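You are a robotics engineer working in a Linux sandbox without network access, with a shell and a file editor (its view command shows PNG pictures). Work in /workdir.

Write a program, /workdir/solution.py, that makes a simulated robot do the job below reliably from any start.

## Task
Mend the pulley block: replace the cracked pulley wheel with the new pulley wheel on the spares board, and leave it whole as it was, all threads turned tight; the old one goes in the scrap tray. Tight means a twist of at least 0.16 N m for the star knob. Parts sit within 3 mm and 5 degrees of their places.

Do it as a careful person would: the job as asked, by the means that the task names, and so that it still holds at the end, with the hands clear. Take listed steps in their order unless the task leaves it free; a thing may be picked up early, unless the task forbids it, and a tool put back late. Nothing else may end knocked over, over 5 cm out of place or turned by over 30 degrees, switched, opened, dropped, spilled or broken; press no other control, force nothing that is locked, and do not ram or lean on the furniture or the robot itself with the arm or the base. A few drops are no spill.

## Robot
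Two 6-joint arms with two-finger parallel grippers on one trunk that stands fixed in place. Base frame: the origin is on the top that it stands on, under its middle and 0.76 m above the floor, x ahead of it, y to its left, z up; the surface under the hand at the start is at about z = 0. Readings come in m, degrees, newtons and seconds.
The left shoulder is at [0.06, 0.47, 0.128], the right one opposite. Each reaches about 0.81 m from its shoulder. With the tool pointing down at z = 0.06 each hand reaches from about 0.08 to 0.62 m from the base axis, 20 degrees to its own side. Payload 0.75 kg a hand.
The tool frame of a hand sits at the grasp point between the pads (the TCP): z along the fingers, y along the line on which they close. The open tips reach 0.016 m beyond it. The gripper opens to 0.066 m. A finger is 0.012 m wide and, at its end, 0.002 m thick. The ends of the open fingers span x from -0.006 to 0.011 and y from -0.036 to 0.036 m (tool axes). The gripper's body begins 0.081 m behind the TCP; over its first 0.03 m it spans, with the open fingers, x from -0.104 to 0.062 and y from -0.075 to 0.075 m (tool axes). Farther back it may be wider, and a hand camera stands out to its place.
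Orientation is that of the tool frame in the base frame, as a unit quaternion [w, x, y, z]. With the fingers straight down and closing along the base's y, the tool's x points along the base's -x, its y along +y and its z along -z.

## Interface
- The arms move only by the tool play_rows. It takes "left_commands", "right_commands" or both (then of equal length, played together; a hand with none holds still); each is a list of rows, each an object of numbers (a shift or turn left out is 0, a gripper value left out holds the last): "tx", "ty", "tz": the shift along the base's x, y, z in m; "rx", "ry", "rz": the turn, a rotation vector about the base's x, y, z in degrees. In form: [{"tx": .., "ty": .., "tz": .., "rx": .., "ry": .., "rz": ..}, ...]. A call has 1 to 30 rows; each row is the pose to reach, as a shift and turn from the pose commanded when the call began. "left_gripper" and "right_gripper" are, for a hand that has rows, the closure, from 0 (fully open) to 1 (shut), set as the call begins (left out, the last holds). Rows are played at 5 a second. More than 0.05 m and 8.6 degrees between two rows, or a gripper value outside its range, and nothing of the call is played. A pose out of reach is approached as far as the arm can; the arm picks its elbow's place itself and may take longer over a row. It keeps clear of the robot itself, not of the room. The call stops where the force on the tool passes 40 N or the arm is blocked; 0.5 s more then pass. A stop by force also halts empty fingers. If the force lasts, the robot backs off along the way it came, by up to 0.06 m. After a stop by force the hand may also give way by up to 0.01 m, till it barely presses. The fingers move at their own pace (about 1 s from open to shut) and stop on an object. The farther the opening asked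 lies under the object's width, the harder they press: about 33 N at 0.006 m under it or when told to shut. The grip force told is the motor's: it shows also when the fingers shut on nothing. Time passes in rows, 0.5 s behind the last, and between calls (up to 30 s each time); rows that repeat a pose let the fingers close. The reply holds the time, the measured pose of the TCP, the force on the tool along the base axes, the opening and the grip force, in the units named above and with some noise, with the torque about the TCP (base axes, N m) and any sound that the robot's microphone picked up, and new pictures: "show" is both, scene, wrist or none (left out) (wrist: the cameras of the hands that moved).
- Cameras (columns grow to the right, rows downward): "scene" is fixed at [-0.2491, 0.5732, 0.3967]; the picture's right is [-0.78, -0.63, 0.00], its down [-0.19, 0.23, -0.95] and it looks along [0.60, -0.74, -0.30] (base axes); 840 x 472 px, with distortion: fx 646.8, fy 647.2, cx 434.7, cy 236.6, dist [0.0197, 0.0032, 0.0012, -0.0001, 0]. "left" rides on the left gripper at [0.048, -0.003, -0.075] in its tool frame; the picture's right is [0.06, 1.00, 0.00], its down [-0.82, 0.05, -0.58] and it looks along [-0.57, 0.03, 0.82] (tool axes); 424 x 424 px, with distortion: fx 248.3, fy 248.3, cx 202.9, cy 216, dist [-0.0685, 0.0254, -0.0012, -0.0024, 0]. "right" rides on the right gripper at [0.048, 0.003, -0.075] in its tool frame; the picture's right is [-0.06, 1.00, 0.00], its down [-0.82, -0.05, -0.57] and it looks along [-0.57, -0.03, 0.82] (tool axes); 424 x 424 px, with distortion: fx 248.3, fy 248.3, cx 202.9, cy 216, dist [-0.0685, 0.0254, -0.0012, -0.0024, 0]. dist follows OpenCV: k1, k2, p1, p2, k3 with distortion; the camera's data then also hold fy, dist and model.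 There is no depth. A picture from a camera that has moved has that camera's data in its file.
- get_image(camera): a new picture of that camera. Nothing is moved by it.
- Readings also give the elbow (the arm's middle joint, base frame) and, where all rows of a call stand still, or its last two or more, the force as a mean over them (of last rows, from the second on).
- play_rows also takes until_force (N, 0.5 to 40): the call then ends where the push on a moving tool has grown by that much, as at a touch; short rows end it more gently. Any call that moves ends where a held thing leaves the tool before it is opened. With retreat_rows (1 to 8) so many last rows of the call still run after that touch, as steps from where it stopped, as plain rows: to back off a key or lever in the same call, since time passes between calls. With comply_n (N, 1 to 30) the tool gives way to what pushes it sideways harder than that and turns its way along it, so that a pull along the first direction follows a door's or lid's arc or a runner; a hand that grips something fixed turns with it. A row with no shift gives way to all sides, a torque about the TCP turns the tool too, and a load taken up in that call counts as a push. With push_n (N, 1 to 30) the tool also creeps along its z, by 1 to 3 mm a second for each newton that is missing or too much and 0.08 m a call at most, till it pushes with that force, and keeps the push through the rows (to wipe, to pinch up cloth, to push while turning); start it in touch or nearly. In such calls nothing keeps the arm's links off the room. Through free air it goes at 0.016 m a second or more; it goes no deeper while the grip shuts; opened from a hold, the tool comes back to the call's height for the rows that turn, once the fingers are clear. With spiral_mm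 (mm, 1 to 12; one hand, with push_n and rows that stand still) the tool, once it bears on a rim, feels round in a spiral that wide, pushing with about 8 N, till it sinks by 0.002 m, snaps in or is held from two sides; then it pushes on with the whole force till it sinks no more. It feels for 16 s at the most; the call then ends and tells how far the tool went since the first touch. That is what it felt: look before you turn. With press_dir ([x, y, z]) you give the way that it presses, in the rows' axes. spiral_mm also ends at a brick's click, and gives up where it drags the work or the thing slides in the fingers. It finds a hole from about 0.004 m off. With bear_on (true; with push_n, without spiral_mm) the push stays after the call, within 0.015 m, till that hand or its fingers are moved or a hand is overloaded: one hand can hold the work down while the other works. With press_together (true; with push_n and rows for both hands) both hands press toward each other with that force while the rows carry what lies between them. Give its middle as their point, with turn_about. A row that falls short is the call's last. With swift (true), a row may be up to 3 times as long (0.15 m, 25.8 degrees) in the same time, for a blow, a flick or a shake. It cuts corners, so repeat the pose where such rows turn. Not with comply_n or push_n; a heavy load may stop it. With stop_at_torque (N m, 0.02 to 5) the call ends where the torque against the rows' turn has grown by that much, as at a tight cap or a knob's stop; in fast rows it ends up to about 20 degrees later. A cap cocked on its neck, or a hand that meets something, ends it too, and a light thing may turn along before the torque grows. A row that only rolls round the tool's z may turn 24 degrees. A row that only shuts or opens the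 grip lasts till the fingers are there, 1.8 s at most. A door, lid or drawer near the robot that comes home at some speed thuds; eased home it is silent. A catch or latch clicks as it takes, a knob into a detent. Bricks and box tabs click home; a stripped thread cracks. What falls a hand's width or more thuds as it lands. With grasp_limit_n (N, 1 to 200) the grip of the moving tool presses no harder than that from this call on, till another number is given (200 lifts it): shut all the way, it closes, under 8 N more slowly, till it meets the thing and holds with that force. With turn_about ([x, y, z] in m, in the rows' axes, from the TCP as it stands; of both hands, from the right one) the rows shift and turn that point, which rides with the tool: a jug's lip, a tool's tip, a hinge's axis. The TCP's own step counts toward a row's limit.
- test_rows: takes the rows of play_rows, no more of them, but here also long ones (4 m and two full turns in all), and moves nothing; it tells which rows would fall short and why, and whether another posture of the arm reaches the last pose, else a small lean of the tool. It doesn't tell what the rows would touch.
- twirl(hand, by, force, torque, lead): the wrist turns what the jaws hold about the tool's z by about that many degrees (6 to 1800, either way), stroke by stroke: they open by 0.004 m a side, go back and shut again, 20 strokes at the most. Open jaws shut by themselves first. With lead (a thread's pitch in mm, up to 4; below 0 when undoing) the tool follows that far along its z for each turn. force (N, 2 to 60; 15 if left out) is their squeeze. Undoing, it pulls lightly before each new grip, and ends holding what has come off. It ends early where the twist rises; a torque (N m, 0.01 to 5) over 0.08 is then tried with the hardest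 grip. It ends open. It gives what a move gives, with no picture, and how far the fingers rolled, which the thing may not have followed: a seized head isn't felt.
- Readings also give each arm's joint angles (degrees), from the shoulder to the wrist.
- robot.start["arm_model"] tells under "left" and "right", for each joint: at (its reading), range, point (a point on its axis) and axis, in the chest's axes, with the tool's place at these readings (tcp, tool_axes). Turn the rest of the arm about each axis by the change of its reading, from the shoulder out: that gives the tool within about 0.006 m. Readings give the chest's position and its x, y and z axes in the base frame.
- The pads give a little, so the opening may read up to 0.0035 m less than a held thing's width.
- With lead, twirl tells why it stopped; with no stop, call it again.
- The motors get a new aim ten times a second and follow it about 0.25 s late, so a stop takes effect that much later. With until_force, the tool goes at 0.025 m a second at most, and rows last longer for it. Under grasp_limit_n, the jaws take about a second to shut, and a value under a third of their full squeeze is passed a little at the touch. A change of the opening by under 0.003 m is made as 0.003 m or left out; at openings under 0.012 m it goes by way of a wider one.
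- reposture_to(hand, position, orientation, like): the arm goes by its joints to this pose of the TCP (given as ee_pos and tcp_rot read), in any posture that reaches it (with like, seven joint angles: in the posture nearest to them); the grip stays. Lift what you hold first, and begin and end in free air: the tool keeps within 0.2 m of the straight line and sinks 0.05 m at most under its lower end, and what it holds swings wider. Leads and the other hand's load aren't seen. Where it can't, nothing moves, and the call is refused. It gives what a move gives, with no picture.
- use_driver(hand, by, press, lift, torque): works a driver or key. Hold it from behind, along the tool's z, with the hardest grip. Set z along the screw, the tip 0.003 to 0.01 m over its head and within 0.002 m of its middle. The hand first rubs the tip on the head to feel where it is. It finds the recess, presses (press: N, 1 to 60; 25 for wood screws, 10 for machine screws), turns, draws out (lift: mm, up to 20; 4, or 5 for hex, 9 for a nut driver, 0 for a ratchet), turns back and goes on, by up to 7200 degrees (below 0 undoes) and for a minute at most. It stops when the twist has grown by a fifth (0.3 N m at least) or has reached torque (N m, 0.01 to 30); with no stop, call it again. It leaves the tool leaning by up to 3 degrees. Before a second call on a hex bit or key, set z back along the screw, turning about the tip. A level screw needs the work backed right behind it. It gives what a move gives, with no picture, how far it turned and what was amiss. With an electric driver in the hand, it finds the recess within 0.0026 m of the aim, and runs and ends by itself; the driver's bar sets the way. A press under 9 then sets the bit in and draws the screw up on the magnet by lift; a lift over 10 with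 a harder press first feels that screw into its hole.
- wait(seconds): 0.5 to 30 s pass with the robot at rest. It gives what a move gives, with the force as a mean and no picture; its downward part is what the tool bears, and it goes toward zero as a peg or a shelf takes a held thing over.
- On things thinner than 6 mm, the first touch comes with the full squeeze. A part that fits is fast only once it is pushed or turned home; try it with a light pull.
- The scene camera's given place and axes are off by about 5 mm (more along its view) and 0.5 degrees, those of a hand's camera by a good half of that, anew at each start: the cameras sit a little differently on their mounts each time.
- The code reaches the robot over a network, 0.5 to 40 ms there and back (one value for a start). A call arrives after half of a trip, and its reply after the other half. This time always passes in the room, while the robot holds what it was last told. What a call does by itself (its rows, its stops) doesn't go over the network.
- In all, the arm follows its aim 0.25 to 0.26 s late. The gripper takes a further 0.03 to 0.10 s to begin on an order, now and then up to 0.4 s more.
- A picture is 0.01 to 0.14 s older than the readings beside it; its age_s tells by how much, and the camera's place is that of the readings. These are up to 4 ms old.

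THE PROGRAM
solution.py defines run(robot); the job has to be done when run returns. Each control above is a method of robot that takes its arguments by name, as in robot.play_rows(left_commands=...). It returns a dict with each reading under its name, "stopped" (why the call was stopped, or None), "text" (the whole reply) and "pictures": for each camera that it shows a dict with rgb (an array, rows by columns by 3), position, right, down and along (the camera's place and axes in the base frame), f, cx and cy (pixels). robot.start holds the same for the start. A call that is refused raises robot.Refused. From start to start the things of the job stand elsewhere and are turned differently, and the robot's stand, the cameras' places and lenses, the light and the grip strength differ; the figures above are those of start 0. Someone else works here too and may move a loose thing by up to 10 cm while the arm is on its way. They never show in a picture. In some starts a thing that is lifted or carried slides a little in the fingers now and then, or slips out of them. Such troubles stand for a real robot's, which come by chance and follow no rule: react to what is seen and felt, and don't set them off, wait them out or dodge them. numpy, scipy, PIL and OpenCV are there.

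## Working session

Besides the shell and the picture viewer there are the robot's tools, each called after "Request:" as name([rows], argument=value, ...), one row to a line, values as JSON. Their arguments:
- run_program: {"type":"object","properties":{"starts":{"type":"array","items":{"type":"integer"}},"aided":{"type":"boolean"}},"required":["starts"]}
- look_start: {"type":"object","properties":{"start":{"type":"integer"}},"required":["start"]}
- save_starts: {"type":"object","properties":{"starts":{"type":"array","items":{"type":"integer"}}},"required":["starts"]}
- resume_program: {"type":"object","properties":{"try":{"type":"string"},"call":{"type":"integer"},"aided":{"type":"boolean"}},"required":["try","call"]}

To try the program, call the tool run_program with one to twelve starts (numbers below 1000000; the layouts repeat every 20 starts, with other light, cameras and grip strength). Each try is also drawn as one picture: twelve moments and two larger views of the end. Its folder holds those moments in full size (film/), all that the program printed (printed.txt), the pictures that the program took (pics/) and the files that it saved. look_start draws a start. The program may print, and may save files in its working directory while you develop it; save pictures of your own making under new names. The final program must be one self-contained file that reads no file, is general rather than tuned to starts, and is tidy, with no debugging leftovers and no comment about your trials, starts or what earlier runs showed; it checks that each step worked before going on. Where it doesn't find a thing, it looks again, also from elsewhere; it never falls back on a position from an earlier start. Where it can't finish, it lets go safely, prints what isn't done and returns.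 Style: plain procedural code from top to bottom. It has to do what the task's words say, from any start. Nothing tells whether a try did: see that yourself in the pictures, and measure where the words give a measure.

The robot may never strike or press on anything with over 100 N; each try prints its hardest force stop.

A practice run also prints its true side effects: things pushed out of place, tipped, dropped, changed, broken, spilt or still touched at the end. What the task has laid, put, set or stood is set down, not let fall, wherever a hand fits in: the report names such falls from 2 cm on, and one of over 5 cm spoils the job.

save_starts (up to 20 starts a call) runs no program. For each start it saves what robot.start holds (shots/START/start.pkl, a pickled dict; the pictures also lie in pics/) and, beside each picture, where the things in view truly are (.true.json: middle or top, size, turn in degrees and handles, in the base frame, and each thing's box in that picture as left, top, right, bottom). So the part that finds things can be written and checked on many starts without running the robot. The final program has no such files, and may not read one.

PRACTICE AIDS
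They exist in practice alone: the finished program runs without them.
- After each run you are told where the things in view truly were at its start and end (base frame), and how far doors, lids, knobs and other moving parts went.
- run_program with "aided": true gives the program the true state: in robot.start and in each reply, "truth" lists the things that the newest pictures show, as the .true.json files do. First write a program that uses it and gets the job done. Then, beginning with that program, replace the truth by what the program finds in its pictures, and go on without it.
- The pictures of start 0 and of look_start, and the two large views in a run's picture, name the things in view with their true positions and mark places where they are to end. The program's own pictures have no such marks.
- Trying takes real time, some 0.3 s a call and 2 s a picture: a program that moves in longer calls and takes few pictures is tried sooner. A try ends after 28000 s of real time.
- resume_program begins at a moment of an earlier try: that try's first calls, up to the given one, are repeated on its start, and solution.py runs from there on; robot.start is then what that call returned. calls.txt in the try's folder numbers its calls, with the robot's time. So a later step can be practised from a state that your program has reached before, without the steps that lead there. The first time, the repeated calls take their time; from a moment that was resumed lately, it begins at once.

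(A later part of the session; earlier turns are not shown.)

Request:
run_program(starts=[200,201,202,203,204,205,206,207,208,209,210,211])

```text
start 200: the program ran to its end; ended at 1365 s after 636 calls; force stops 0; side effects: none; picture: runs/041_start200/film.png
truly, at the start (base frame, m): pulley bracket middle [0.221, -0.063, 0.038], turned -81.0 degrees; pulley wheel middle [0.212, -0.014, 0.031], turned -81.0 degrees; nylon washer middle [0.212, -0.014, 0.062], turned -81.0 degrees; pulley wheel middle [0.275, -0.379, 0.019], turned -87.0 degrees; nylon washer middle [0.229, -0.113, 0.062], turned -81.0 degrees; cover plate middle [0.221, -0.063, 0.054], turned -81.0 degrees; star knob middle [0.212, -0.014, 0.079], turned -81.0 degrees; star knob middle [0.229, -0.113, 0.079], turned -81.0 degrees; cracked pulley wheel middle [0.229, -0.113, 0.031], turned -81.0 degrees; scrap top [0.291, 0.169, 0.004], turned -89.0 degrees; scrap tray middle [0.291, 0.169, 0.016], turned -89.0 degrees; spares board middle [0.297, -0.343, 0.011], turned -96.0 degrees; table box left latch middle [0.337, -0.477, 0.119], turned to 148.0 degrees (shut 0.0, open 150.0); pulley block leaflet middle [0.564, -0.145, 0.133], turned -96.0 degrees; tee shirt middle [0.536, 0.41, 0.022], its own corners (two of the hem, then the upper outer ends) [[0.791, 0.296, 0.003], [0.791, 0.458, 0.009], [0.446, 0.505, 0.035], [0.435, 0.303, 0.046]], the middle of its top edge [0.315, 0.414, 0.008], 34% lying open
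truly, at the end (base frame, m): pulley bracket middle [0.213, -0.071, 0.038], turned -80.0 degrees; pulley wheel middle [0.204, -0.021, 0.031], turned -80.0 degrees; nylon washer middle [0.204, -0.021, 0.062], turned -81.0 degrees; pulley wheel middle [0.221, -0.12, 0.031], turned -82.0 degrees; nylon washer middle [0.221, -0.119, 0.062], turned -80.0 degrees; cover plate middle [0.212, -0.07, 0.054], turned -80.0 degrees; star knob middle [0.204, -0.021, 0.079], turned 151.0 degrees; star knob middle [0.221, -0.12, 0.079], turned 145.0 degrees; cracked pulley wheel middle [0.286, 0.154, 0.014], turned -110.0 degrees; scrap top [0.291, 0.169, 0.004], turned -89.0 degrees; spares board middle [0.297, -0.343, 0.011], turned -96.0 degrees; table box left latch middle [0.337, -0.477, 0.119], turned to 148.0 degrees (shut 0.0, open 150.0); pulley block leaflet middle [0.564, -0.145, 0.133], turned -96.0 degrees; tee shirt middle [0.536, 0.41, 0.022], its own corners (two of the hem, then the upper outer ends) [[0.791, 0.296, 0.003], [0.791, 0.458, 0.009], [0.446, 0.505, 0.035], [0.435, 0.303, 0.046]], the middle of its top edge [0.315, 0.414, 0.008], 34% lying open; scrap tray middle [0.291, 0.169, 0.016], turned -89.0 degrees; shorts middle [0.539, 0.609, 0.01], its own corners (two of the hem, then the upper outer ends) [[0.277, 0.706, 0.002], [0.327, 0.475, 0.002], [0.792, 0.538, 0.014], [0.737, 0.736, 0.002]], the middle of its top edge [0.772, 0.619, 0.006], 49% lying open
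truly, parts that move: table box left latch turns from 0 (shut) to 150 (open) degrees: 148 at the start, 148 to 148 on the way, 148 at the end
The pulley block is mended, and the cracked wheel lies in the scrap tray.

start 201: the program ran to its end; ended at 1477 s after 694 calls; force stops 0; side effects: none; picture: runs/041_start201/film.png
truly, at the start (base frame, m): pulley bracket middle [0.23, -0.156, 0.038], turned -111.0 degrees; brass spacer middle [0.248, -0.109, 0.046], turned -111.0 degrees; pulley wheel middle [0.248, -0.109, 0.031], turned -111.0 degrees; nylon washer middle [0.248, -0.109, 0.062], turned -111.0 degrees; brass spacer middle [0.212, -0.202, 0.046], turned -111.0 degrees; pulley wheel middle [0.268, -0.457, 0.019], turned -143.0 degrees; nylon washer middle [0.212, -0.202, 0.062], turned -111.0 degrees; cover plate middle [0.23, -0.156, 0.054], turned -111.0 degrees; star knob middle [0.248, -0.109, 0.079], turned -111.0 degrees; star knob middle [0.212, -0.202, 0.079], turned -111.0 degrees; cracked pulley wheel middle [0.212, -0.202, 0.031], turned -111.0 degrees; scrap top [0.265, 0.069, 0.004], turned -100.0 degrees; scrap tray middle [0.265, 0.069, 0.016], turned -100.0 degrees; pulley block leaflet middle [0.501, -0.301, 0.133], turned -92.0 degrees; table box left latch middle [0.337, -0.577, 0.119], turned to 148.0 degrees (shut 0.0, open 150.0); spares board middle [0.309, -0.442, 0.011], turned -89.0 degrees
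truly, at the end (base frame, m): pulley bracket middle [0.224, -0.165, 0.038], turned -111.0 degrees; brass spacer middle [0.241, -0.118, 0.046], turned -111.0 degrees; pulley wheel middle [0.241, -0.118, 0.031], turned -111.0 degrees; nylon washer middle [0.241, -0.118, 0.062], turned -110.0 degrees; pulley wheel middle [0.207, -0.212, 0.031], turned -140.0 degrees; nylon washer middle [0.207, -0.211, 0.062], turned -112.0 degrees; cover plate middle [0.224, -0.166, 0.054], turned -110.0 degrees; star knob middle [0.241, -0.118, 0.079], turned 143.0 degrees; star knob middle [0.206, -0.212, 0.079], turned 134.0 degrees; cracked pulley wheel middle [0.26, 0.055, 0.014], turned -110.0 degrees; scrap top [0.265, 0.069, 0.004], turned -100.0 degrees; pulley block leaflet middle [0.501, -0.301, 0.133], turned -92.0 degrees; spares board middle [0.309, -0.442, 0.011], turned -89.0 degrees; table box left latch middle [0.337, -0.577, 0.119], turned to 148.0 degrees (shut 0.0, open 150.0); shorts middle [0.539, 0.509, 0.01], its own corners (two of the hem, then the upper outer ends) [[0.277, 0.606, 0.002], [0.327, 0.375, 0.002], [0.792, 0.438, 0.014], [0.737, 0.636, 0.002]], the middle of its top edge [0.772, 0.52, 0.006], 49% lying open; tee shirt middle [0.536, 0.31, 0.022], its own corners (two of the hem, then the upper outer ends) [[0.791, 0.196, 0.003], [0.79, 0.359, 0.009], [0.446, 0.405, 0.035], [0.435, 0.203, 0.046]], the middle of its top edge [0.315, 0.314, 0.008], 34% lying open
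truly, parts that move: table box left latch turns from 0 (shut) to 150 (open) degrees: 148 at the start, 148 to 148 on the way, 148 at the end
The cover plate has slipped; looking for it.
The pulley block is mended, and the cracked wheel lies in the scrap tray.

start 202: the program ran to its end; ended at 1473 s after 702 calls; force stops 0; side effects: none; picture: runs/041_start202/film.png
truly, at the start (base frame, m): pulley bracket middle [0.19, -0.08, 0.038], turned -93.0 degrees; brass spacer middle [0.193, -0.03, 0.046], turned -93.0 degrees; pulley wheel middle [0.193, -0.03, 0.031], turned -93.0 degrees; nylon washer middle [0.193, -0.03, 0.062], turned -93.0 degrees; brass spacer middle [0.188, -0.13, 0.046], turned -93.0 degrees; pulley wheel middle [0.299, -0.332, 0.018], turned 107.0 degrees; nylon washer middle [0.188, -0.13, 0.062], turned -93.0 degrees; cover plate middle [0.19, -0.08, 0.054], turned -93.0 degrees; star knob middle [0.193, -0.03, 0.079], turned -93.0 degrees; star knob middle [0.188, -0.13, 0.079], turned -93.0 degrees; cracked pulley wheel middle [0.188, -0.13, 0.031], turned -93.0 degrees; scrap top [0.2, 0.132, 0.004], turned -101.0 degrees; pulley block leaflet middle [0.506, -0.012, 0.133], turned -110.0 degrees; scrap tray middle [0.2, 0.132, 0.016], turned -101.0 degrees; spares board middle [0.319, -0.392, 0.011], turned -75.0 degrees; tee shirt middle [0.486, 0.36, 0.022], its own corners (two of the hem, then the upper outer ends) [[0.741, 0.246, 0.003], [0.741, 0.408, 0.009], [0.396, 0.455, 0.035], [0.385, 0.253, 0.046]], the middle of its top edge [0.265, 0.364, 0.008], 34% lying open
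truly, at the end (base frame, m): pulley bracket middle [0.182, -0.09, 0.038], turned -93.0 degrees; brass spacer middle [0.185, -0.04, 0.046], turned -93.0 degrees; pulley wheel middle [0.185, -0.04, 0.031], turned -93.0 degrees; nylon washer middle [0.185, -0.041, 0.062], turned -92.0 degrees; brass spacer middle [0.179, -0.14, 0.046], turned -93.0 degrees; pulley wheel middle [0.179, -0.14, 0.031], turned 79.0 degrees; nylon washer middle [0.179, -0.14, 0.062], turned -92.0 degrees; cover plate middle [0.182, -0.09, 0.054], turned -93.0 degrees; star knob middle [0.185, -0.04, 0.079], turned 153.0 degrees; star knob middle [0.18, -0.14, 0.079], turned 142.0 degrees; cracked pulley wheel middle [0.195, 0.117, 0.014], turned -104.0 degrees; scrap top [0.2, 0.132, 0.004], turned -101.0 degrees; spares board middle [0.319, -0.392, 0.011], turned -75.0 degrees; tee shirt middle [0.486, 0.36, 0.022], its own corners (two of the hem, then the upper outer ends) [[0.741, 0.246, 0.003], [0.741, 0.408, 0.009], [0.396, 0.455, 0.035], [0.385, 0.253, 0.046]], the middle of its top edge [0.265, 0.364, 0.008], 34% lying open; pulley block leaflet middle [0.506, -0.012, 0.133], turned -110.0 degrees; shorts middle [0.489, 0.559, 0.01], its own corners (two of the hem, then the upper outer ends) [[0.227, 0.656, 0.002], [0.277, 0.425, 0.002], [0.742, 0.488, 0.014], [0.687, 0.686, 0.002]], the middle of its top edge [0.722, 0.569, 0.006], 49% lying open
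The pulley block is mended, and the cracked wheel lies in the scrap tray.

start 203: the program ran to its end; ended at 1403 s after 649 calls; force stops 0; side effects: none; picture: runs/041_start203/film.png
truly, at the start (base frame, m): pulley bracket middle [0.181, -0.086, 0.038], turned -59.0 degrees; pulley wheel middle [0.155, -0.043, 0.031], turned -59.0 degrees; nylon washer middle [0.155, -0.043, 0.062], turned -59.0 degrees; pulley wheel middle [0.226, -0.424, 0.016], turned 87.0 degrees; nylon washer middle [0.207, -0.128, 0.062], turned -59.0 degrees; cover plate middle [0.181, -0.086, 0.054], turned -59.0 degrees; star knob middle [0.155, -0.043, 0.079], turned -59.0 degrees; star knob middle [0.207, -0.128, 0.079], turned -59.0 degrees; cracked pulley wheel middle [0.207, -0.129, 0.031], turned -59.0 degrees; scrap top [0.197, 0.151, 0.004], turned -61.0 degrees; pulley block leaflet middle [0.509, -0.088, 0.133], turned -97.0 degrees; scrap tray middle [0.197, 0.151, 0.016], turned -61.0 degrees; spares board middle [0.3, -0.429, 0.011], turned -109.0 degrees; table box left latch middle [0.287, -0.527, 0.119], turned to 148.0 degrees (shut 0.0, open 150.0); tee shirt middle [0.486, 0.36, 0.022], its own corners (two of the hem, then the upper outer ends) [[0.741, 0.246, 0.003], [0.741, 0.408, 0.009], [0.396, 0.455, 0.035], [0.385, 0.253, 0.046]], the middle of its top edge [0.265, 0.364, 0.008], 34% lying open
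truly, at the end (base frame, m): pulley bracket middle [0.169, -0.101, 0.038], turned -58.0 degrees; pulley wheel middle [0.142, -0.059, 0.031], turned -59.0 degrees; nylon washer middle [0.143, -0.059, 0.062], turned -58.0 degrees; pulley wheel middle [0.194, -0.144, 0.031], turned 141.0 degrees; nylon washer middle [0.195, -0.143, 0.062], turned -60.0 degrees; cover plate middle [0.168, -0.101, 0.054], turned -58.0 degrees; star knob middle [0.142, -0.059, 0.079], turned 160.0 degrees; star knob middle [0.195, -0.144, 0.079], turned -156.0 degrees; cracked pulley wheel middle [0.192, 0.138, 0.014], turned -102.0 degrees; scrap top [0.197, 0.151, 0.004], turned -61.0 degrees; spares board middle [0.3, -0.429, 0.011], turned -109.0 degrees; table box left latch middle [0.287, -0.527, 0.119], turned to 148.0 degrees (shut 0.0, open 150.0); pulley block leaflet middle [0.509, -0.088, 0.133], turned -97.0 degrees; tee shirt middle [0.486, 0.36, 0.022], its own corners (two of the hem, then the upper outer ends) [[0.741, 0.246, 0.003], [0.741, 0.408, 0.009], [0.396, 0.455, 0.035], [0.385, 0.253, 0.046]], the middle of its top edge [0.265, 0.364, 0.008], 34% lying open; shorts middle [0.489, 0.559, 0.01], its own corners (two of the hem, then the upper outer ends) [[0.227, 0.656, 0.002], [0.277, 0.425, 0.002], [0.742, 0.488, 0.014], [0.687, 0.686, 0.002]], the middle of its top edge [0.722, 0.569, 0.006], 49% lying open; sports vest middle [0.47, 0.657, 0.037], its own corners (two of the hem, then the upper outer ends) [[0.264, 0.697, 0.002], [0.693, 0.634, 0.009], [0.564, 0.665, 0.041], [0.338, 0.698, 0.04]], the middle of its top edge [0.446, 0.671, 0.072], 30% lying open
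truly, parts that move: table box left latch turns from 0 (shut) to 150 (open) degrees: 148 at the start, 148 to 148 on the way, 148 at the end
The pulley block is mended, and the cracked wheel lies in the scrap tray.

start 204: the program ran to its end; ended at 1428 s after 681 calls; force stops 0; side effects: none; picture: runs/041_start204/film.png
truly, at the start (base frame, m): pulley bracket middle [0.388, -0.184, 0.038], turned -103.0 degrees; pulley wheel middle [0.399, -0.135, 0.031], turned -103.0 degrees; nylon washer middle [0.399, -0.135, 0.062], turned -103.0 degrees; pulley wheel middle [0.375, -0.456, 0.019], turned 115.0 degrees; nylon washer middle [0.376, -0.232, 0.062], turned -103.0 degrees; cover plate middle [0.388, -0.184, 0.054], turned -103.0 degrees; star knob middle [0.399, -0.135, 0.079], turned -103.0 degrees; star knob middle [0.376, -0.232, 0.079], turned -103.0 degrees; cracked pulley wheel middle [0.376, -0.232, 0.031], turned -103.0 degrees; scrap top [0.274, 0.108, 0.004], turned -90.0 degrees; scrap tray middle [0.274, 0.108, 0.016], turned -90.0 degrees; table box left latch middle [0.337, -0.527, 0.119], turned to 148.0 degrees (shut 0.0, open 150.0); pulley block leaflet middle [0.59, -0.084, 0.133], turned -85.0 degrees; spares board middle [0.351, -0.415, 0.011], turned -99.0 degrees
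truly, at the end (base frame, m): pulley bracket middle [0.379, -0.185, 0.038], turned -102.0 degrees; pulley wheel middle [0.389, -0.136, 0.031], turned -102.0 degrees; nylon washer middle [0.389, -0.136, 0.062], turned -103.0 degrees; pulley wheel middle [0.368, -0.235, 0.031], turned 108.0 degrees; nylon washer middle [0.368, -0.234, 0.062], turned -102.0 degrees; cover plate middle [0.378, -0.185, 0.054], turned -102.0 degrees; star knob middle [0.389, -0.136, 0.079], turned 120.0 degrees; star knob middle [0.368, -0.234, 0.079], turned 118.0 degrees; cracked pulley wheel middle [0.272, 0.093, 0.014], turned -110.0 degrees; scrap top [0.278, 0.106, 0.004], turned -90.0 degrees; spares board middle [0.351, -0.415, 0.011], turned -99.0 degrees; table box left latch middle [0.337, -0.527, 0.119], turned to 148.0 degrees (shut 0.0, open 150.0); pulley block leaflet middle [0.59, -0.084, 0.133], turned -85.0 degrees; tee shirt middle [0.536, 0.36, 0.022], its own corners (two of the hem, then the upper outer ends) [[0.791, 0.246, 0.003], [0.79, 0.409, 0.009], [0.446, 0.455, 0.035], [0.435, 0.253, 0.046]], the middle of its top edge [0.315, 0.364, 0.008], 34% lying open; shorts middle [0.539, 0.559, 0.01], its own corners (two of the hem, then the upper outer ends) [[0.277, 0.656, 0.002], [0.327, 0.425, 0.002], [0.792, 0.488, 0.014], [0.737, 0.686, 0.002]], the middle of its top edge [0.772, 0.57, 0.006], 49% lying open; sports vest middle [0.52, 0.657, 0.037], its own corners (two of the hem, then the upper outer ends) [[0.314, 0.697, 0.002], [0.743, 0.634, 0.009], [0.613, 0.665, 0.041], [0.388, 0.698, 0.04]], the middle of its top edge [0.496, 0.671, 0.072], 30% lying open
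truly, parts that move: table box left latch turns from 0 (shut) to 150 (open) degrees: 148 at the start, 148 to 148 on the way, 148 at the end; table box carry handle turns from 0 (shut) to 92 (open) degrees: -0 at the start, -0 to -0 on the way, -0 at the end
The pulley block is mended, and the cracked wheel lies in the scrap tray.

start 205: the program ran to its end; ended at 1402 s after 659 calls; force stops 0; side effects: none; picture: runs/041_start205/film.png
truly, at the start (base frame, m): pulley bracket middle [0.311, -0.174, 0.038], turned -104.0 degrees; pulley wheel middle [0.323, -0.125, 0.031], turned -104.0 degrees; nylon washer middle [0.323, -0.125, 0.062], turned -104.0 degrees; pulley wheel middle [0.375, -0.471, 0.019], turned 84.0 degrees; nylon washer middle [0.299, -0.222, 0.062], turned -104.0 degrees; cover plate middle [0.311, -0.174, 0.054], turned -104.0 degrees; star knob middle [0.323, -0.125, 0.079], turned -104.0 degrees; star knob middle [0.299, -0.222, 0.079], turned -104.0 degrees; cracked pulley wheel middle [0.299, -0.222, 0.031], turned -104.0 degrees; shorts middle [0.539, 0.509, 0.01], its own corners (two of the hem, then the upper outer ends) [[0.277, 0.606, 0.002], [0.327, 0.375, 0.002], [0.792, 0.438, 0.014], [0.737, 0.636, 0.002]], the middle of its top edge [0.772, 0.519, 0.006], 49% lying open; sports vest middle [0.52, 0.607, 0.037], its own corners (two of the hem, then the upper outer ends) [[0.314, 0.647, 0.002], [0.743, 0.584, 0.009], [0.614, 0.615, 0.041], [0.388, 0.648, 0.04]], the middle of its top edge [0.496, 0.621, 0.072], 30% lying open; tee shirt middle [0.536, 0.31, 0.022], its own corners (two of the hem, then the upper outer ends) [[0.791, 0.196, 0.003], [0.791, 0.358, 0.009], [0.446, 0.405, 0.035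], [0.435, 0.203, 0.046]], the middle of its top edge [0.315, 0.314, 0.008], 34% lying open; table box left latch middle [0.337, -0.577, 0.119], turned to 148.0 degrees (shut 0.0, open 150.0); spares board middle [0.312, -0.437, 0.011], turned -83.0 degrees; pulley block leaflet middle [0.565, -0.067, 0.133], turned -94.0 degrees; scrap tray middle [0.284, 0.083, 0.016], turned -88.0 degrees
truly, at the end (base frame, m): pulley bracket middle [0.304, -0.177, 0.038], turned -104.0 degrees; pulley wheel middle [0.316, -0.129, 0.031], turned -104.0 degrees; nylon washer middle [0.316, -0.129, 0.062], turned -105.0 degrees; pulley wheel middle [0.292, -0.225, 0.031], turned 52.0 degrees; nylon washer middle [0.291, -0.225, 0.062], turned -103.0 degrees; cover plate middle [0.303, -0.177, 0.054], turned -104.0 degrees; star knob middle [0.316, -0.129, 0.079], turned 126.0 degrees; star knob middle [0.292, -0.226, 0.079], turned 119.0 degrees; cracked pulley wheel middle [0.278, 0.07, 0.014], turned -112.0 degrees; shorts middle [0.539, 0.509, 0.01], its own corners (two of the hem, then the upper outer ends) [[0.277, 0.606, 0.002], [0.327, 0.375, 0.002], [0.792, 0.438, 0.014], [0.737, 0.636, 0.002]], the middle of its top edge [0.772, 0.519, 0.006], 49% lying open; sports vest middle [0.52, 0.607, 0.037], its own corners (two of the hem, then the upper outer ends) [[0.314, 0.647, 0.002], [0.743, 0.584, 0.009], [0.614, 0.615, 0.041], [0.388, 0.648, 0.04]], the middle of its top edge [0.496, 0.621, 0.072], 30% lying open; tee shirt middle [0.536, 0.31, 0.022], its own corners (two of the hem, then the upper outer ends) [[0.791, 0.196, 0.003], [0.791, 0.358, 0.009], [0.446, 0.405, 0.035], [0.435, 0.203, 0.046]], the middle of its top edge [0.315, 0.314, 0.008], 34% lying open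; spares board middle [0.312, -0.437, 0.011], turned -83.0 degrees; table box left latch middle [0.337, -0.577, 0.119], turned to 148.0 degrees (shut 0.0, open 150.0); pulley block leaflet middle [0.565, -0.067, 0.133], turned -94.0 degrees; scrap tray middle [0.284, 0.083, 0.016], turned -88.0 degrees
truly, parts that move: table box left latch turns from 0 (shut) to 150 (open) degrees: 148 at the start, 148 to 148 on the way, 148 at the end
The pulley block is mended, and the cracked wheel lies in the scrap tray.

start 206: the program ran to its end; ended at 1471 s after 693 calls; force stops 0; side effects: none; picture: runs/041_start206/film.png
truly, at the start (base frame, m): pulley bracket middle [0.273, -0.113, 0.038], turned -94.0 degrees; pulley wheel middle [0.276, -0.063, 0.031], turned -94.0 degrees; nylon washer middle [0.276, -0.063, 0.062], turned -94.0 degrees; pulley wheel middle [0.202, -0.332, 0.018], turned 160.0 degrees; nylon washer middle [0.27, -0.163, 0.062], turned -94.0 degrees; cover plate middle [0.273, -0.113, 0.054], turned -94.0 degrees; star knob middle [0.276, -0.063, 0.079], turned -94.0 degrees; star knob middle [0.27, -0.163, 0.079], turned -94.0 degrees; cracked pulley wheel middle [0.27, -0.163, 0.031], turned -94.0 degrees; scrap top [0.196, 0.154, 0.004], turned -83.0 degrees; pulley block leaflet middle [0.508, -0.008, 0.133], turned -107.0 degrees; spares board middle [0.268, -0.385, 0.011], turned -85.0 degrees; scrap tray middle [0.196, 0.154, 0.016], turned -83.0 degrees; table box left latch middle [0.287, -0.527, 0.119], turned to 148.0 degrees (shut 0.0, open 150.0); tee shirt middle [0.486, 0.36, 0.022], its own corners (two of the hem, then the upper outer ends) [[0.741, 0.246, 0.003], [0.741, 0.408, 0.009],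 [0.396, 0.455, 0.035], [0.385, 0.253, 0.046]], the middle of its top edge [0.265, 0.364, 0.008], 34% lying open
truly, at the end (base frame, m): pulley bracket middle [0.264, -0.117, 0.038], turned -93.0 degrees; pulley wheel middle [0.267, -0.068, 0.031], turned -93.0 degrees; nylon washer middle [0.266, -0.068, 0.062], turned -93.0 degrees; pulley wheel middle [0.261, -0.168, 0.031], turned 177.0 degrees; nylon washer middle [0.261, -0.167, 0.062], turned -96.0 degrees; cover plate middle [0.263, -0.117, 0.054], turned -93.0 degrees; star knob middle [0.267, -0.067, 0.079], turned 144.0 degrees; star knob middle [0.261, -0.167, 0.079], turned 139.0 degrees; cracked pulley wheel middle [0.191, 0.141, 0.014], turned -103.0 degrees; scrap top [0.196, 0.154, 0.004], turned -83.0 degrees; spares board middle [0.268, -0.385, 0.011], turned -85.0 degrees; table box left latch middle [0.287, -0.527, 0.119], turned to 148.0 degrees (shut 0.0, open 150.0); tee shirt middle [0.486, 0.36, 0.022], its own corners (two of the hem, then the upper outer ends) [[0.741, 0.246, 0.003], [0.741, 0.408, 0.009], [0.396, 0.455, 0.035], [0.385, 0.253, 0.046]], the middle of its top edge [0.265, 0.364, 0.008], 34% lying open; pulley block leaflet middle [0.508, -0.008, 0.133], turned -107.0 degrees; shorts middle [0.489, 0.559, 0.01], its own corners (two of the hem, then the upper outer ends) [[0.227, 0.656, 0.002], [0.277, 0.425, 0.002], [0.742, 0.488, 0.014], [0.687, 0.686, 0.002]], the middle of its top edge [0.722, 0.569, 0.006], 49% lying open; scrap tray middle [0.196, 0.154, 0.016], turned -83.0 degrees
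truly, parts that move: table box left latch turns from 0 (shut) to 150 (open) degrees: 148 at the start, 148 to 148 on the way, 148 at the end
The pulley block is mended, and the cracked wheel lies in the scrap tray.

start 207: the program ran to its end; ended at 1469 s after 680 calls; force stops 0; side effects: none; picture: runs/041_start207/film.png
truly, at the start (base frame, m): pulley bracket middle [0.253, -0.234, 0.038], turned -109.0 degrees; pulley wheel middle [0.27, -0.187, 0.031], turned -109.0 degrees; nylon washer middle [0.27, -0.187, 0.062], turned -109.0 degrees; pulley wheel middle [0.289, -0.507, 0.017], turned 156.0 degrees; nylon washer middle [0.237, -0.281, 0.062], turned -109.0 degrees; cover plate middle [0.253, -0.234, 0.054], turned -109.0 degrees; star knob middle [0.27, -0.187, 0.079], turned -109.0 degrees; star knob middle [0.237, -0.281, 0.079], turned -109.0 degrees; cracked pulley wheel middle [0.237, -0.281, 0.031], turned -109.0 degrees; scrap top [0.328, 0.001, 0.004], turned -89.0 degrees; shorts middle [0.539, 0.509, 0.01], its own corners (two of the hem, then the upper outer ends) [[0.277, 0.606, 0.002], [0.327, 0.375, 0.002], [0.792, 0.438, 0.014], [0.737, 0.636, 0.002]], the middle of its top edge [0.772, 0.52, 0.006], 49% lying open; sports vest middle [0.52, 0.607, 0.037], its own corners (two of the hem, then the upper outer ends) [[0.314, 0.647, 0.002], [0.743, 0.584, 0.009], [0.613, 0.615, 0.041], [0.388, 0.648, 0.04]], the middle of its top edge [0.496, 0.621, 0.072], 30% lying open; tee shirt middle [0.536, 0.31, 0.022], its own corners (two of the hem, then the upper outer ends) [[0.791, 0.196, 0.003], [0.79, 0.359, 0.009], [0.446, 0.405, 0.035], [0.435, 0.203, 0.046]], the middle of its top edge [0.315, 0.314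, 0.008], 34% lying open; spares board middle [0.296, -0.436, 0.011], turned -91.0 degrees; table box left latch middle [0.337, -0.577, 0.119], turned to 148.0 degrees (shut 0.0, open 150.0); pulley block leaflet middle [0.577, -0.184, 0.133], turned -106.0 degrees
truly, at the end (base frame, m): pulley bracket middle [0.24, -0.244, 0.038], turned -110.0 degrees; pulley wheel middle [0.257, -0.197, 0.031], turned -110.0 degrees; nylon washer middle [0.257, -0.197, 0.062], turned -108.0 degrees; pulley wheel middle [0.223, -0.291, 0.031], turned 128.0 degrees; nylon washer middle [0.224, -0.291, 0.062], turned -109.0 degrees; cover plate middle [0.239, -0.244, 0.054], turned -110.0 degrees; star knob middle [0.257, -0.197, 0.079], turned 129.0 degrees; star knob middle [0.223, -0.291, 0.079], turned 127.0 degrees; cracked pulley wheel middle [0.32, -0.012, 0.014], turned -120.0 degrees; scrap top [0.328, 0.001, 0.004], turned -89.0 degrees; shorts middle [0.539, 0.509, 0.01], its own corners (two of the hem, then the upper outer ends) [[0.277, 0.606, 0.002], [0.327, 0.375, 0.002], [0.792, 0.438, 0.014], [0.737, 0.636, 0.002]], the middle of its top edge [0.772, 0.52, 0.006], 49% lying open; sports vest middle [0.52, 0.607, 0.037], its own corners (two of the hem, then the upper outer ends) [[0.314, 0.647, 0.002], [0.743, 0.584, 0.009], [0.613, 0.615, 0.041], [0.388, 0.648, 0.04]], the middle of its top edge [0.496, 0.621, 0.072], 30% lying open; tee shirt middle [0.536, 0.31, 0.022], its own corners (two of the hem, then the upper outer ends) [[0.791, 0.196, 0.003], [0.79, 0.359, 0.009], [0.446, 0.405, 0.035], [0.435, 0.203, 0.046]], the middle of its top edge [0.315, 0.314, 0.008], 34% lying open; spares board middle [0.294, -0.436, 0.011], turned -92.0 degrees; pulley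 block leaflet middle [0.577, -0.184, 0.133], turned -106.0 degrees; scrap tray middle [0.328, 0.001, 0.016], turned -89.0 degrees
truly, parts that move: table box left latch turns from 0 (shut) to 150 (open) degrees: 148 at the start, 148 to 148 on the way, 148 at the end
The pulley block is mended, and the cracked wheel lies in the scrap tray.

start 208: the program ran to its end; ended at 1452 s after 692 calls; force stops 0; side effects: none; picture: runs/041_start208/film.png
truly, at the start (base frame, m): pulley bracket middle [0.216, -0.08, 0.038], turned -134.0 degrees; pulley wheel middle [0.25, -0.044, 0.031], turned -134.0 degrees; nylon washer middle [0.25, -0.044, 0.062], turned -134.0 degrees; pulley wheel middle [0.221, -0.402, 0.019], turned 41.0 degrees; nylon washer middle [0.181, -0.116, 0.062], turned -134.0 degrees; cover plate middle [0.216, -0.08, 0.054], turned -134.0 degrees; star knob middle [0.25, -0.044, 0.079], turned -134.0 degrees; star knob middle [0.181, -0.116, 0.079], turned -134.0 degrees; cracked pulley wheel middle [0.181, -0.116, 0.031], turned -134.0 degrees; scrap top [0.232, 0.149, 0.004], turned -92.0 degrees; scrap tray middle [0.232, 0.149, 0.016], turned -92.0 degrees; pulley block leaflet middle [0.513, -0.175, 0.133], turned -102.0 degrees; spares board middle [0.253, -0.378, 0.011], turned -99.0 degrees; table box left latch middle [0.287, -0.527, 0.119], turned to 148.0 degrees (shut 0.0, open 150.0); tee shirt middle [0.486, 0.36, 0.022], its own corners (two of the hem, then the upper outer ends) [[0.741, 0.246, 0.003], [0.741, 0.408, 0.009], [0.396, 0.455, 0.035], [0.385, 0.253, 0.046]], the middle of its top edge [0.265, 0.364, 0.008], 34% lying open
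truly, at the end (base frame, m): pulley bracket middle [0.21, -0.091, 0.038], turned -136.0 degrees; pulley wheel middle [0.246, -0.056, 0.031], turned -136.0 degrees; nylon washer middle [0.246, -0.056, 0.062], turned -136.0 degrees; pulley wheel middle [0.174, -0.125, 0.031], turned 23.0 degrees; nylon washer middle [0.174, -0.126, 0.062], turned -135.0 degrees; cover plate middle [0.21, -0.092, 0.054], turned -136.0 degrees; star knob middle [0.246, -0.056, 0.079], turned 79.0 degrees; star knob middle [0.174, -0.126, 0.079], turned 90.0 degrees; cracked pulley wheel middle [0.228, 0.134, 0.014], turned -105.0 degrees; scrap top [0.232, 0.149, 0.004], turned -92.0 degrees; pulley block leaflet middle [0.513, -0.175, 0.133], turned -102.0 degrees; spares board middle [0.252, -0.378, 0.011], turned -99.0 degrees; table box left latch middle [0.287, -0.527, 0.119], turned to 148.0 degrees (shut 0.0, open 150.0); tee shirt middle [0.486, 0.36, 0.022], its own corners (two of the hem, then the upper outer ends) [[0.741, 0.246, 0.003], [0.741, 0.408, 0.009], [0.396, 0.455, 0.035], [0.385, 0.253, 0.046]], the middle of its top edge [0.265, 0.364, 0.008], 34% lying open; shorts middle [0.489, 0.559, 0.01], its own corners (two of the hem, then the upper outer ends) [[0.227, 0.656, 0.002], [0.277, 0.425, 0.002], [0.742, 0.488, 0.014], [0.687, 0.686, 0.002]], the middle of its top edge [0.722, 0.569, 0.006], 49% lying open; sports vest middle [0.47, 0.657, 0.037], its own corners (two of the hem, then the upper outer ends) [[0.264, 0.697, 0.002], [0.693, 0.634, 0.009], [0.564, 0.665, 0.041], [0.338, 0.698, 0.04]], the middle of its top edge [0.446, 0.671, 0.072], 30% lying open
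truly, parts that move: table box left latch turns from 0 (shut) to 150 (open) degrees: 148 at the start, 148 to 148 on the way, 148 at the end
The pulley block is mended, and the cracked wheel lies in the scrap tray.

start 209: the program ran to its end; ended at 1538 s after 704 calls; force stops 0; side effects: none; picture: runs/041_start209/film.png
truly, at the start (base frame, m): pulley bracket middle [0.258, -0.071, 0.038], turned -37.0 degrees; pulley wheel middle [0.218, -0.041, 0.031], turned -37.0 degrees; nylon washer middle [0.218, -0.041, 0.062], turned -37.0 degrees; pulley wheel middle [0.334, -0.416, 0.019], turned -175.0 degrees; nylon washer middle [0.298, -0.101, 0.062], turned -37.0 degrees; cover plate middle [0.258, -0.071, 0.054], turned -37.0 degrees; star knob middle [0.218, -0.041, 0.079], turned -37.0 degrees; star knob middle [0.298, -0.101, 0.079], turned -37.0 degrees; cracked pulley wheel middle [0.298, -0.101, 0.031], turned -37.0 degrees; scrap top [0.322, 0.128, 0.004], turned -93.0 degrees; scrap tray middle [0.322, 0.128, 0.016], turned -93.0 degrees; spares board middle [0.296, -0.392, 0.011], turned -107.0 degrees; pulley block leaflet middle [0.569, -0.009, 0.133], turned -98.0 degrees; table box left latch middle [0.337, -0.527, 0.119], turned to 148.0 degrees (shut 0.0, open 150.0)
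truly, at the end (base frame, m): pulley bracket middle [0.25, -0.084, 0.038], turned -34.0 degrees; pulley wheel middle [0.209, -0.057, 0.031], turned -34.0 degrees; nylon washer middle [0.209, -0.057, 0.062], turned -33.0 degrees; pulley wheel middle [0.292, -0.112, 0.031], turned -132.0 degrees; nylon washer middle [0.291, -0.112, 0.062], turned -34.0 degrees; cover plate middle [0.25, -0.083, 0.054], turned -34.0 degrees; star knob middle [0.209, -0.057, 0.079], turned -146.0 degrees; star knob middle [0.292, -0.112, 0.079], turned -165.0 degrees; cracked pulley wheel middle [0.315, 0.115, 0.014], turned -114.0 degrees; scrap top [0.322, 0.128, 0.004], turned -93.0 degrees; spares board middle [0.296, -0.392, 0.011], turned -107.0 degrees; table box left latch middle [0.337, -0.527, 0.119], turned to 148.0 degrees (shut 0.0, open 150.0); tee shirt middle [0.536, 0.36, 0.022], its own corners (two of the hem, then the upper outer ends) [[0.791, 0.246, 0.003], [0.791, 0.408, 0.009], [0.446, 0.455, 0.035], [0.435, 0.253, 0.046]], the middle of its top edge [0.315, 0.364, 0.008], 34% lying open; pulley block leaflet middle [0.569, -0.009, 0.133], turned -98.0 degrees; shorts middle [0.539, 0.559, 0.01], its own corners (two of the hem, then the upper outer ends) [[0.277, 0.656, 0.002], [0.327, 0.425, 0.002], [0.792, 0.488, 0.014], [0.737, 0.686, 0.002]], the middle of its top edge [0.772, 0.569, 0.006], 49% lying open; scrap tray middle [0.322, 0.128, 0.016], turned -93.0 degrees
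truly, parts that move: table box left latch turns from 0 (shut) to 150 (open) degrees: 148 at the start, 148 to 148 on the way, 148 at the end; table box carry handle turns from 0 (shut) to 92 (open) degrees: -0 at the start, -0 to -0 on the way, -0 at the end
The pulley block is mended, and the cracked wheel lies in the scrap tray.

start 210: the program ran to its end; ended at 1407 s after 672 calls; force stops 0; side effects: none; picture: runs/041_start210/film.png
truly, at the start (base frame, m): pulley bracket middle [0.313, -0.142, 0.038], turned -85.0 degrees; pulley wheel middle [0.309, -0.092, 0.031], turned -85.0 degrees; nylon washer middle [0.309, -0.092, 0.062], turned -85.0 degrees; pulley wheel middle [0.303, -0.434, 0.019], turned -35.0 degrees; nylon washer middle [0.317, -0.192, 0.062], turned -85.0 degrees; cover plate middle [0.313, -0.142, 0.054], turned -85.0 degrees; star knob middle [0.309, -0.092, 0.079], turned -85.0 degrees; star knob middle [0.317, -0.192, 0.079], turned -85.0 degrees; cracked pulley wheel middle [0.317, -0.192, 0.031], turned -85.0 degrees; scrap top [0.318, 0.128, 0.004], turned -121.0 degrees; scrap tray middle [0.318, 0.128, 0.016], turned -121.0 degrees; pulley block leaflet middle [0.571, -0.239, 0.133], turned -100.0 degrees; spares board middle [0.307, -0.382, 0.011], turned -108.0 degrees; table box left latch middle [0.337, -0.527, 0.119], turned to 148.0 degrees (shut 0.0, open 150.0); tee shirt middle [0.536, 0.36, 0.022], its own corners (two of the hem, then the upper outer ends) [[0.791, 0.246, 0.003], [0.791, 0.408, 0.009], [0.446, 0.455, 0.035], [0.435, 0.253, 0.046]], the middle of its top edge [0.315, 0.364, 0.008], 34% lying open
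truly, at the end (base frame, m): pulley bracket middle [0.302, -0.155, 0.038], turned -88.0 degrees; pulley wheel middle [0.301, -0.105, 0.031], turned -88.0 degrees; nylon washer middle [0.301, -0.105, 0.062], turned -89.0 degrees; pulley wheel middle [0.304, -0.205, 0.031], turned -28.0 degrees; nylon washer middle [0.304, -0.205, 0.062], turned -89.0 degrees; cover plate middle [0.302, -0.154, 0.054], turned -88.0 degrees; star knob middle [0.301, -0.105, 0.079], turned 128.0 degrees; star knob middle [0.304, -0.205, 0.079], turned 119.0 degrees; cracked pulley wheel middle [0.313, 0.117, 0.014], turned -114.0 degrees; scrap top [0.318, 0.128, 0.004], turned -121.0 degrees; spares board middle [0.307, -0.382, 0.011], turned -108.0 degrees; table box left latch middle [0.337, -0.527, 0.119], turned to 148.0 degrees (shut 0.0, open 150.0); pulley block leaflet middle [0.571, -0.239, 0.133], turned -100.0 degrees; tee shirt middle [0.536, 0.36, 0.022], its own corners (two of the hem, then the upper outer ends) [[0.791, 0.246, 0.003], [0.791, 0.408, 0.009], [0.446, 0.455, 0.035], [0.435, 0.253, 0.046]], the middle of its top edge [0.315, 0.364, 0.008], 34% lying open; shorts middle [0.539, 0.559, 0.01], its own corners (two of the hem, then the upper outer ends) [[0.277, 0.656, 0.002], [0.327, 0.425, 0.002], [0.792, 0.488, 0.014], [0.737, 0.686, 0.002]], the middle of its top edge [0.772, 0.569, 0.006], 49% lying open; scrap tray middle [0.318, 0.128, 0.016], turned -121.0 degrees
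truly, parts that move: table box left latch turns from 0 (shut) to 150 (open) degrees: 148 at the start, 148 to 148 on the way, 148 at the end
The pulley block is mended, and the cracked wheel lies in the scrap tray.

start 211: the program ran to its end; ended at 1341 s after 643 calls; force stops 0; side effects: none; picture: runs/041_start211/film.png
truly, at the start (base frame, m): pulley bracket middle [0.286, -0.15, 0.038], turned -131.0 degrees; brass spacer middle [0.319, -0.112, 0.046], turned -131.0 degrees; pulley wheel middle [0.319, -0.112, 0.031], turned -131.0 degrees; nylon washer middle [0.319, -0.112, 0.062], turned -131.0 degrees; brass spacer middle [0.253, -0.188, 0.046], turned -131.0 degrees; pulley wheel middle [0.325, -0.383, 0.018], turned 16.0 degrees; nylon washer middle [0.253, -0.188, 0.062], turned -131.0 degrees; cover plate middle [0.286, -0.15, 0.054], turned -131.0 degrees; star knob middle [0.319, -0.112, 0.079], turned -131.0 degrees; star knob middle [0.253, -0.188, 0.079], turned -131.0 degrees; cracked pulley wheel middle [0.253, -0.188, 0.031], turned -131.0 degrees; scrap top [0.255, 0.085, 0.004], turned -77.0 degrees; shorts middle [0.539, 0.509, 0.01], its own corners (two of the hem, then the upper outer ends) [[0.277, 0.606, 0.002], [0.327, 0.375, 0.002], [0.792, 0.438, 0.014], [0.737, 0.636, 0.002]], the middle of its top edge [0.772, 0.52, 0.006], 49% lying open; sports vest middle [0.52, 0.607, 0.037], its own corners (two of the hem, then the upper outer ends) [[0.314, 0.647, 0.002], [0.743, 0.584, 0.009], [0.613, 0.615, 0.041], [0.388, 0.648, 0.04]], the middle of its top edge [0.496, 0.621, 0.072], 30% lying open; tee shirt middle [0.536, 0.31, 0.022], its own corners (two of the hem, then the upper outer ends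) [[0.791, 0.196, 0.003], [0.79, 0.359, 0.009], [0.446, 0.405, 0.035], [0.435, 0.203, 0.046]], the middle of its top edge [0.315, 0.314, 0.008], 34% lying open; table box left latch middle [0.337, -0.577, 0.119], turned to 148.0 degrees (shut 0.0, open 150.0)
truly, at the end (base frame, m): pulley bracket middle [0.278, -0.158, 0.038], turned -131.0 degrees; brass spacer middle [0.311, -0.12, 0.046], turned -131.0 degrees; pulley wheel middle [0.311, -0.12, 0.031], turned -131.0 degrees; nylon washer middle [0.311, -0.12, 0.062], turned -132.0 degrees; brass spacer middle [0.245, -0.195, 0.046], turned -131.0 degrees; pulley wheel middle [0.245, -0.195, 0.031], turned -34.0 degrees; nylon washer middle [0.245, -0.195, 0.062], turned -132.0 degrees; cover plate middle [0.278, -0.157, 0.054], turned -131.0 degrees; star knob middle [0.311, -0.12, 0.079], turned 130.0 degrees; star knob middle [0.245, -0.195, 0.079], turned 130.0 degrees; cracked pulley wheel middle [0.249, 0.071, 0.014], turned -109.0 degrees; scrap top [0.255, 0.085, 0.004], turned -77.0 degrees; shorts middle [0.539, 0.509, 0.01], its own corners (two of the hem, then the upper outer ends) [[0.277, 0.606, 0.002], [0.327, 0.375, 0.002], [0.792, 0.438, 0.014], [0.737, 0.636, 0.002]], the middle of its top edge [0.772, 0.52, 0.006], 49% lying open; sports vest middle [0.52, 0.607, 0.037], its own corners (two of the hem, then the upper outer ends) [[0.314, 0.647, 0.002], [0.743, 0.584, 0.009], [0.613, 0.615, 0.041], [0.388, 0.648, 0.04]], the middle of its top edge [0.496, 0.621, 0.072], 30% lying open; tee shirt middle [0.536, 0.31, 0.022], its own corners (two of the hem, then the upper outer ends) [[0.791, 0.196, 0.003], [0.79, 0.359, 0.009], [0.446, 0.405, 0.035], [0.435, 0.203, 0.046]], the middle of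 its top edge [0.315, 0.314, 0.008], 34% lying open; spares board middle [0.307, -0.444, 0.011], turned -111.0 degrees
truly, parts that move: table box left latch turns from 0 (shut) to 150 (open) degrees: 148 at the start, 148 to 148 on the way, 148 at the end
The pulley block is mended, and the cracked wheel lies in the scrap tray.
```

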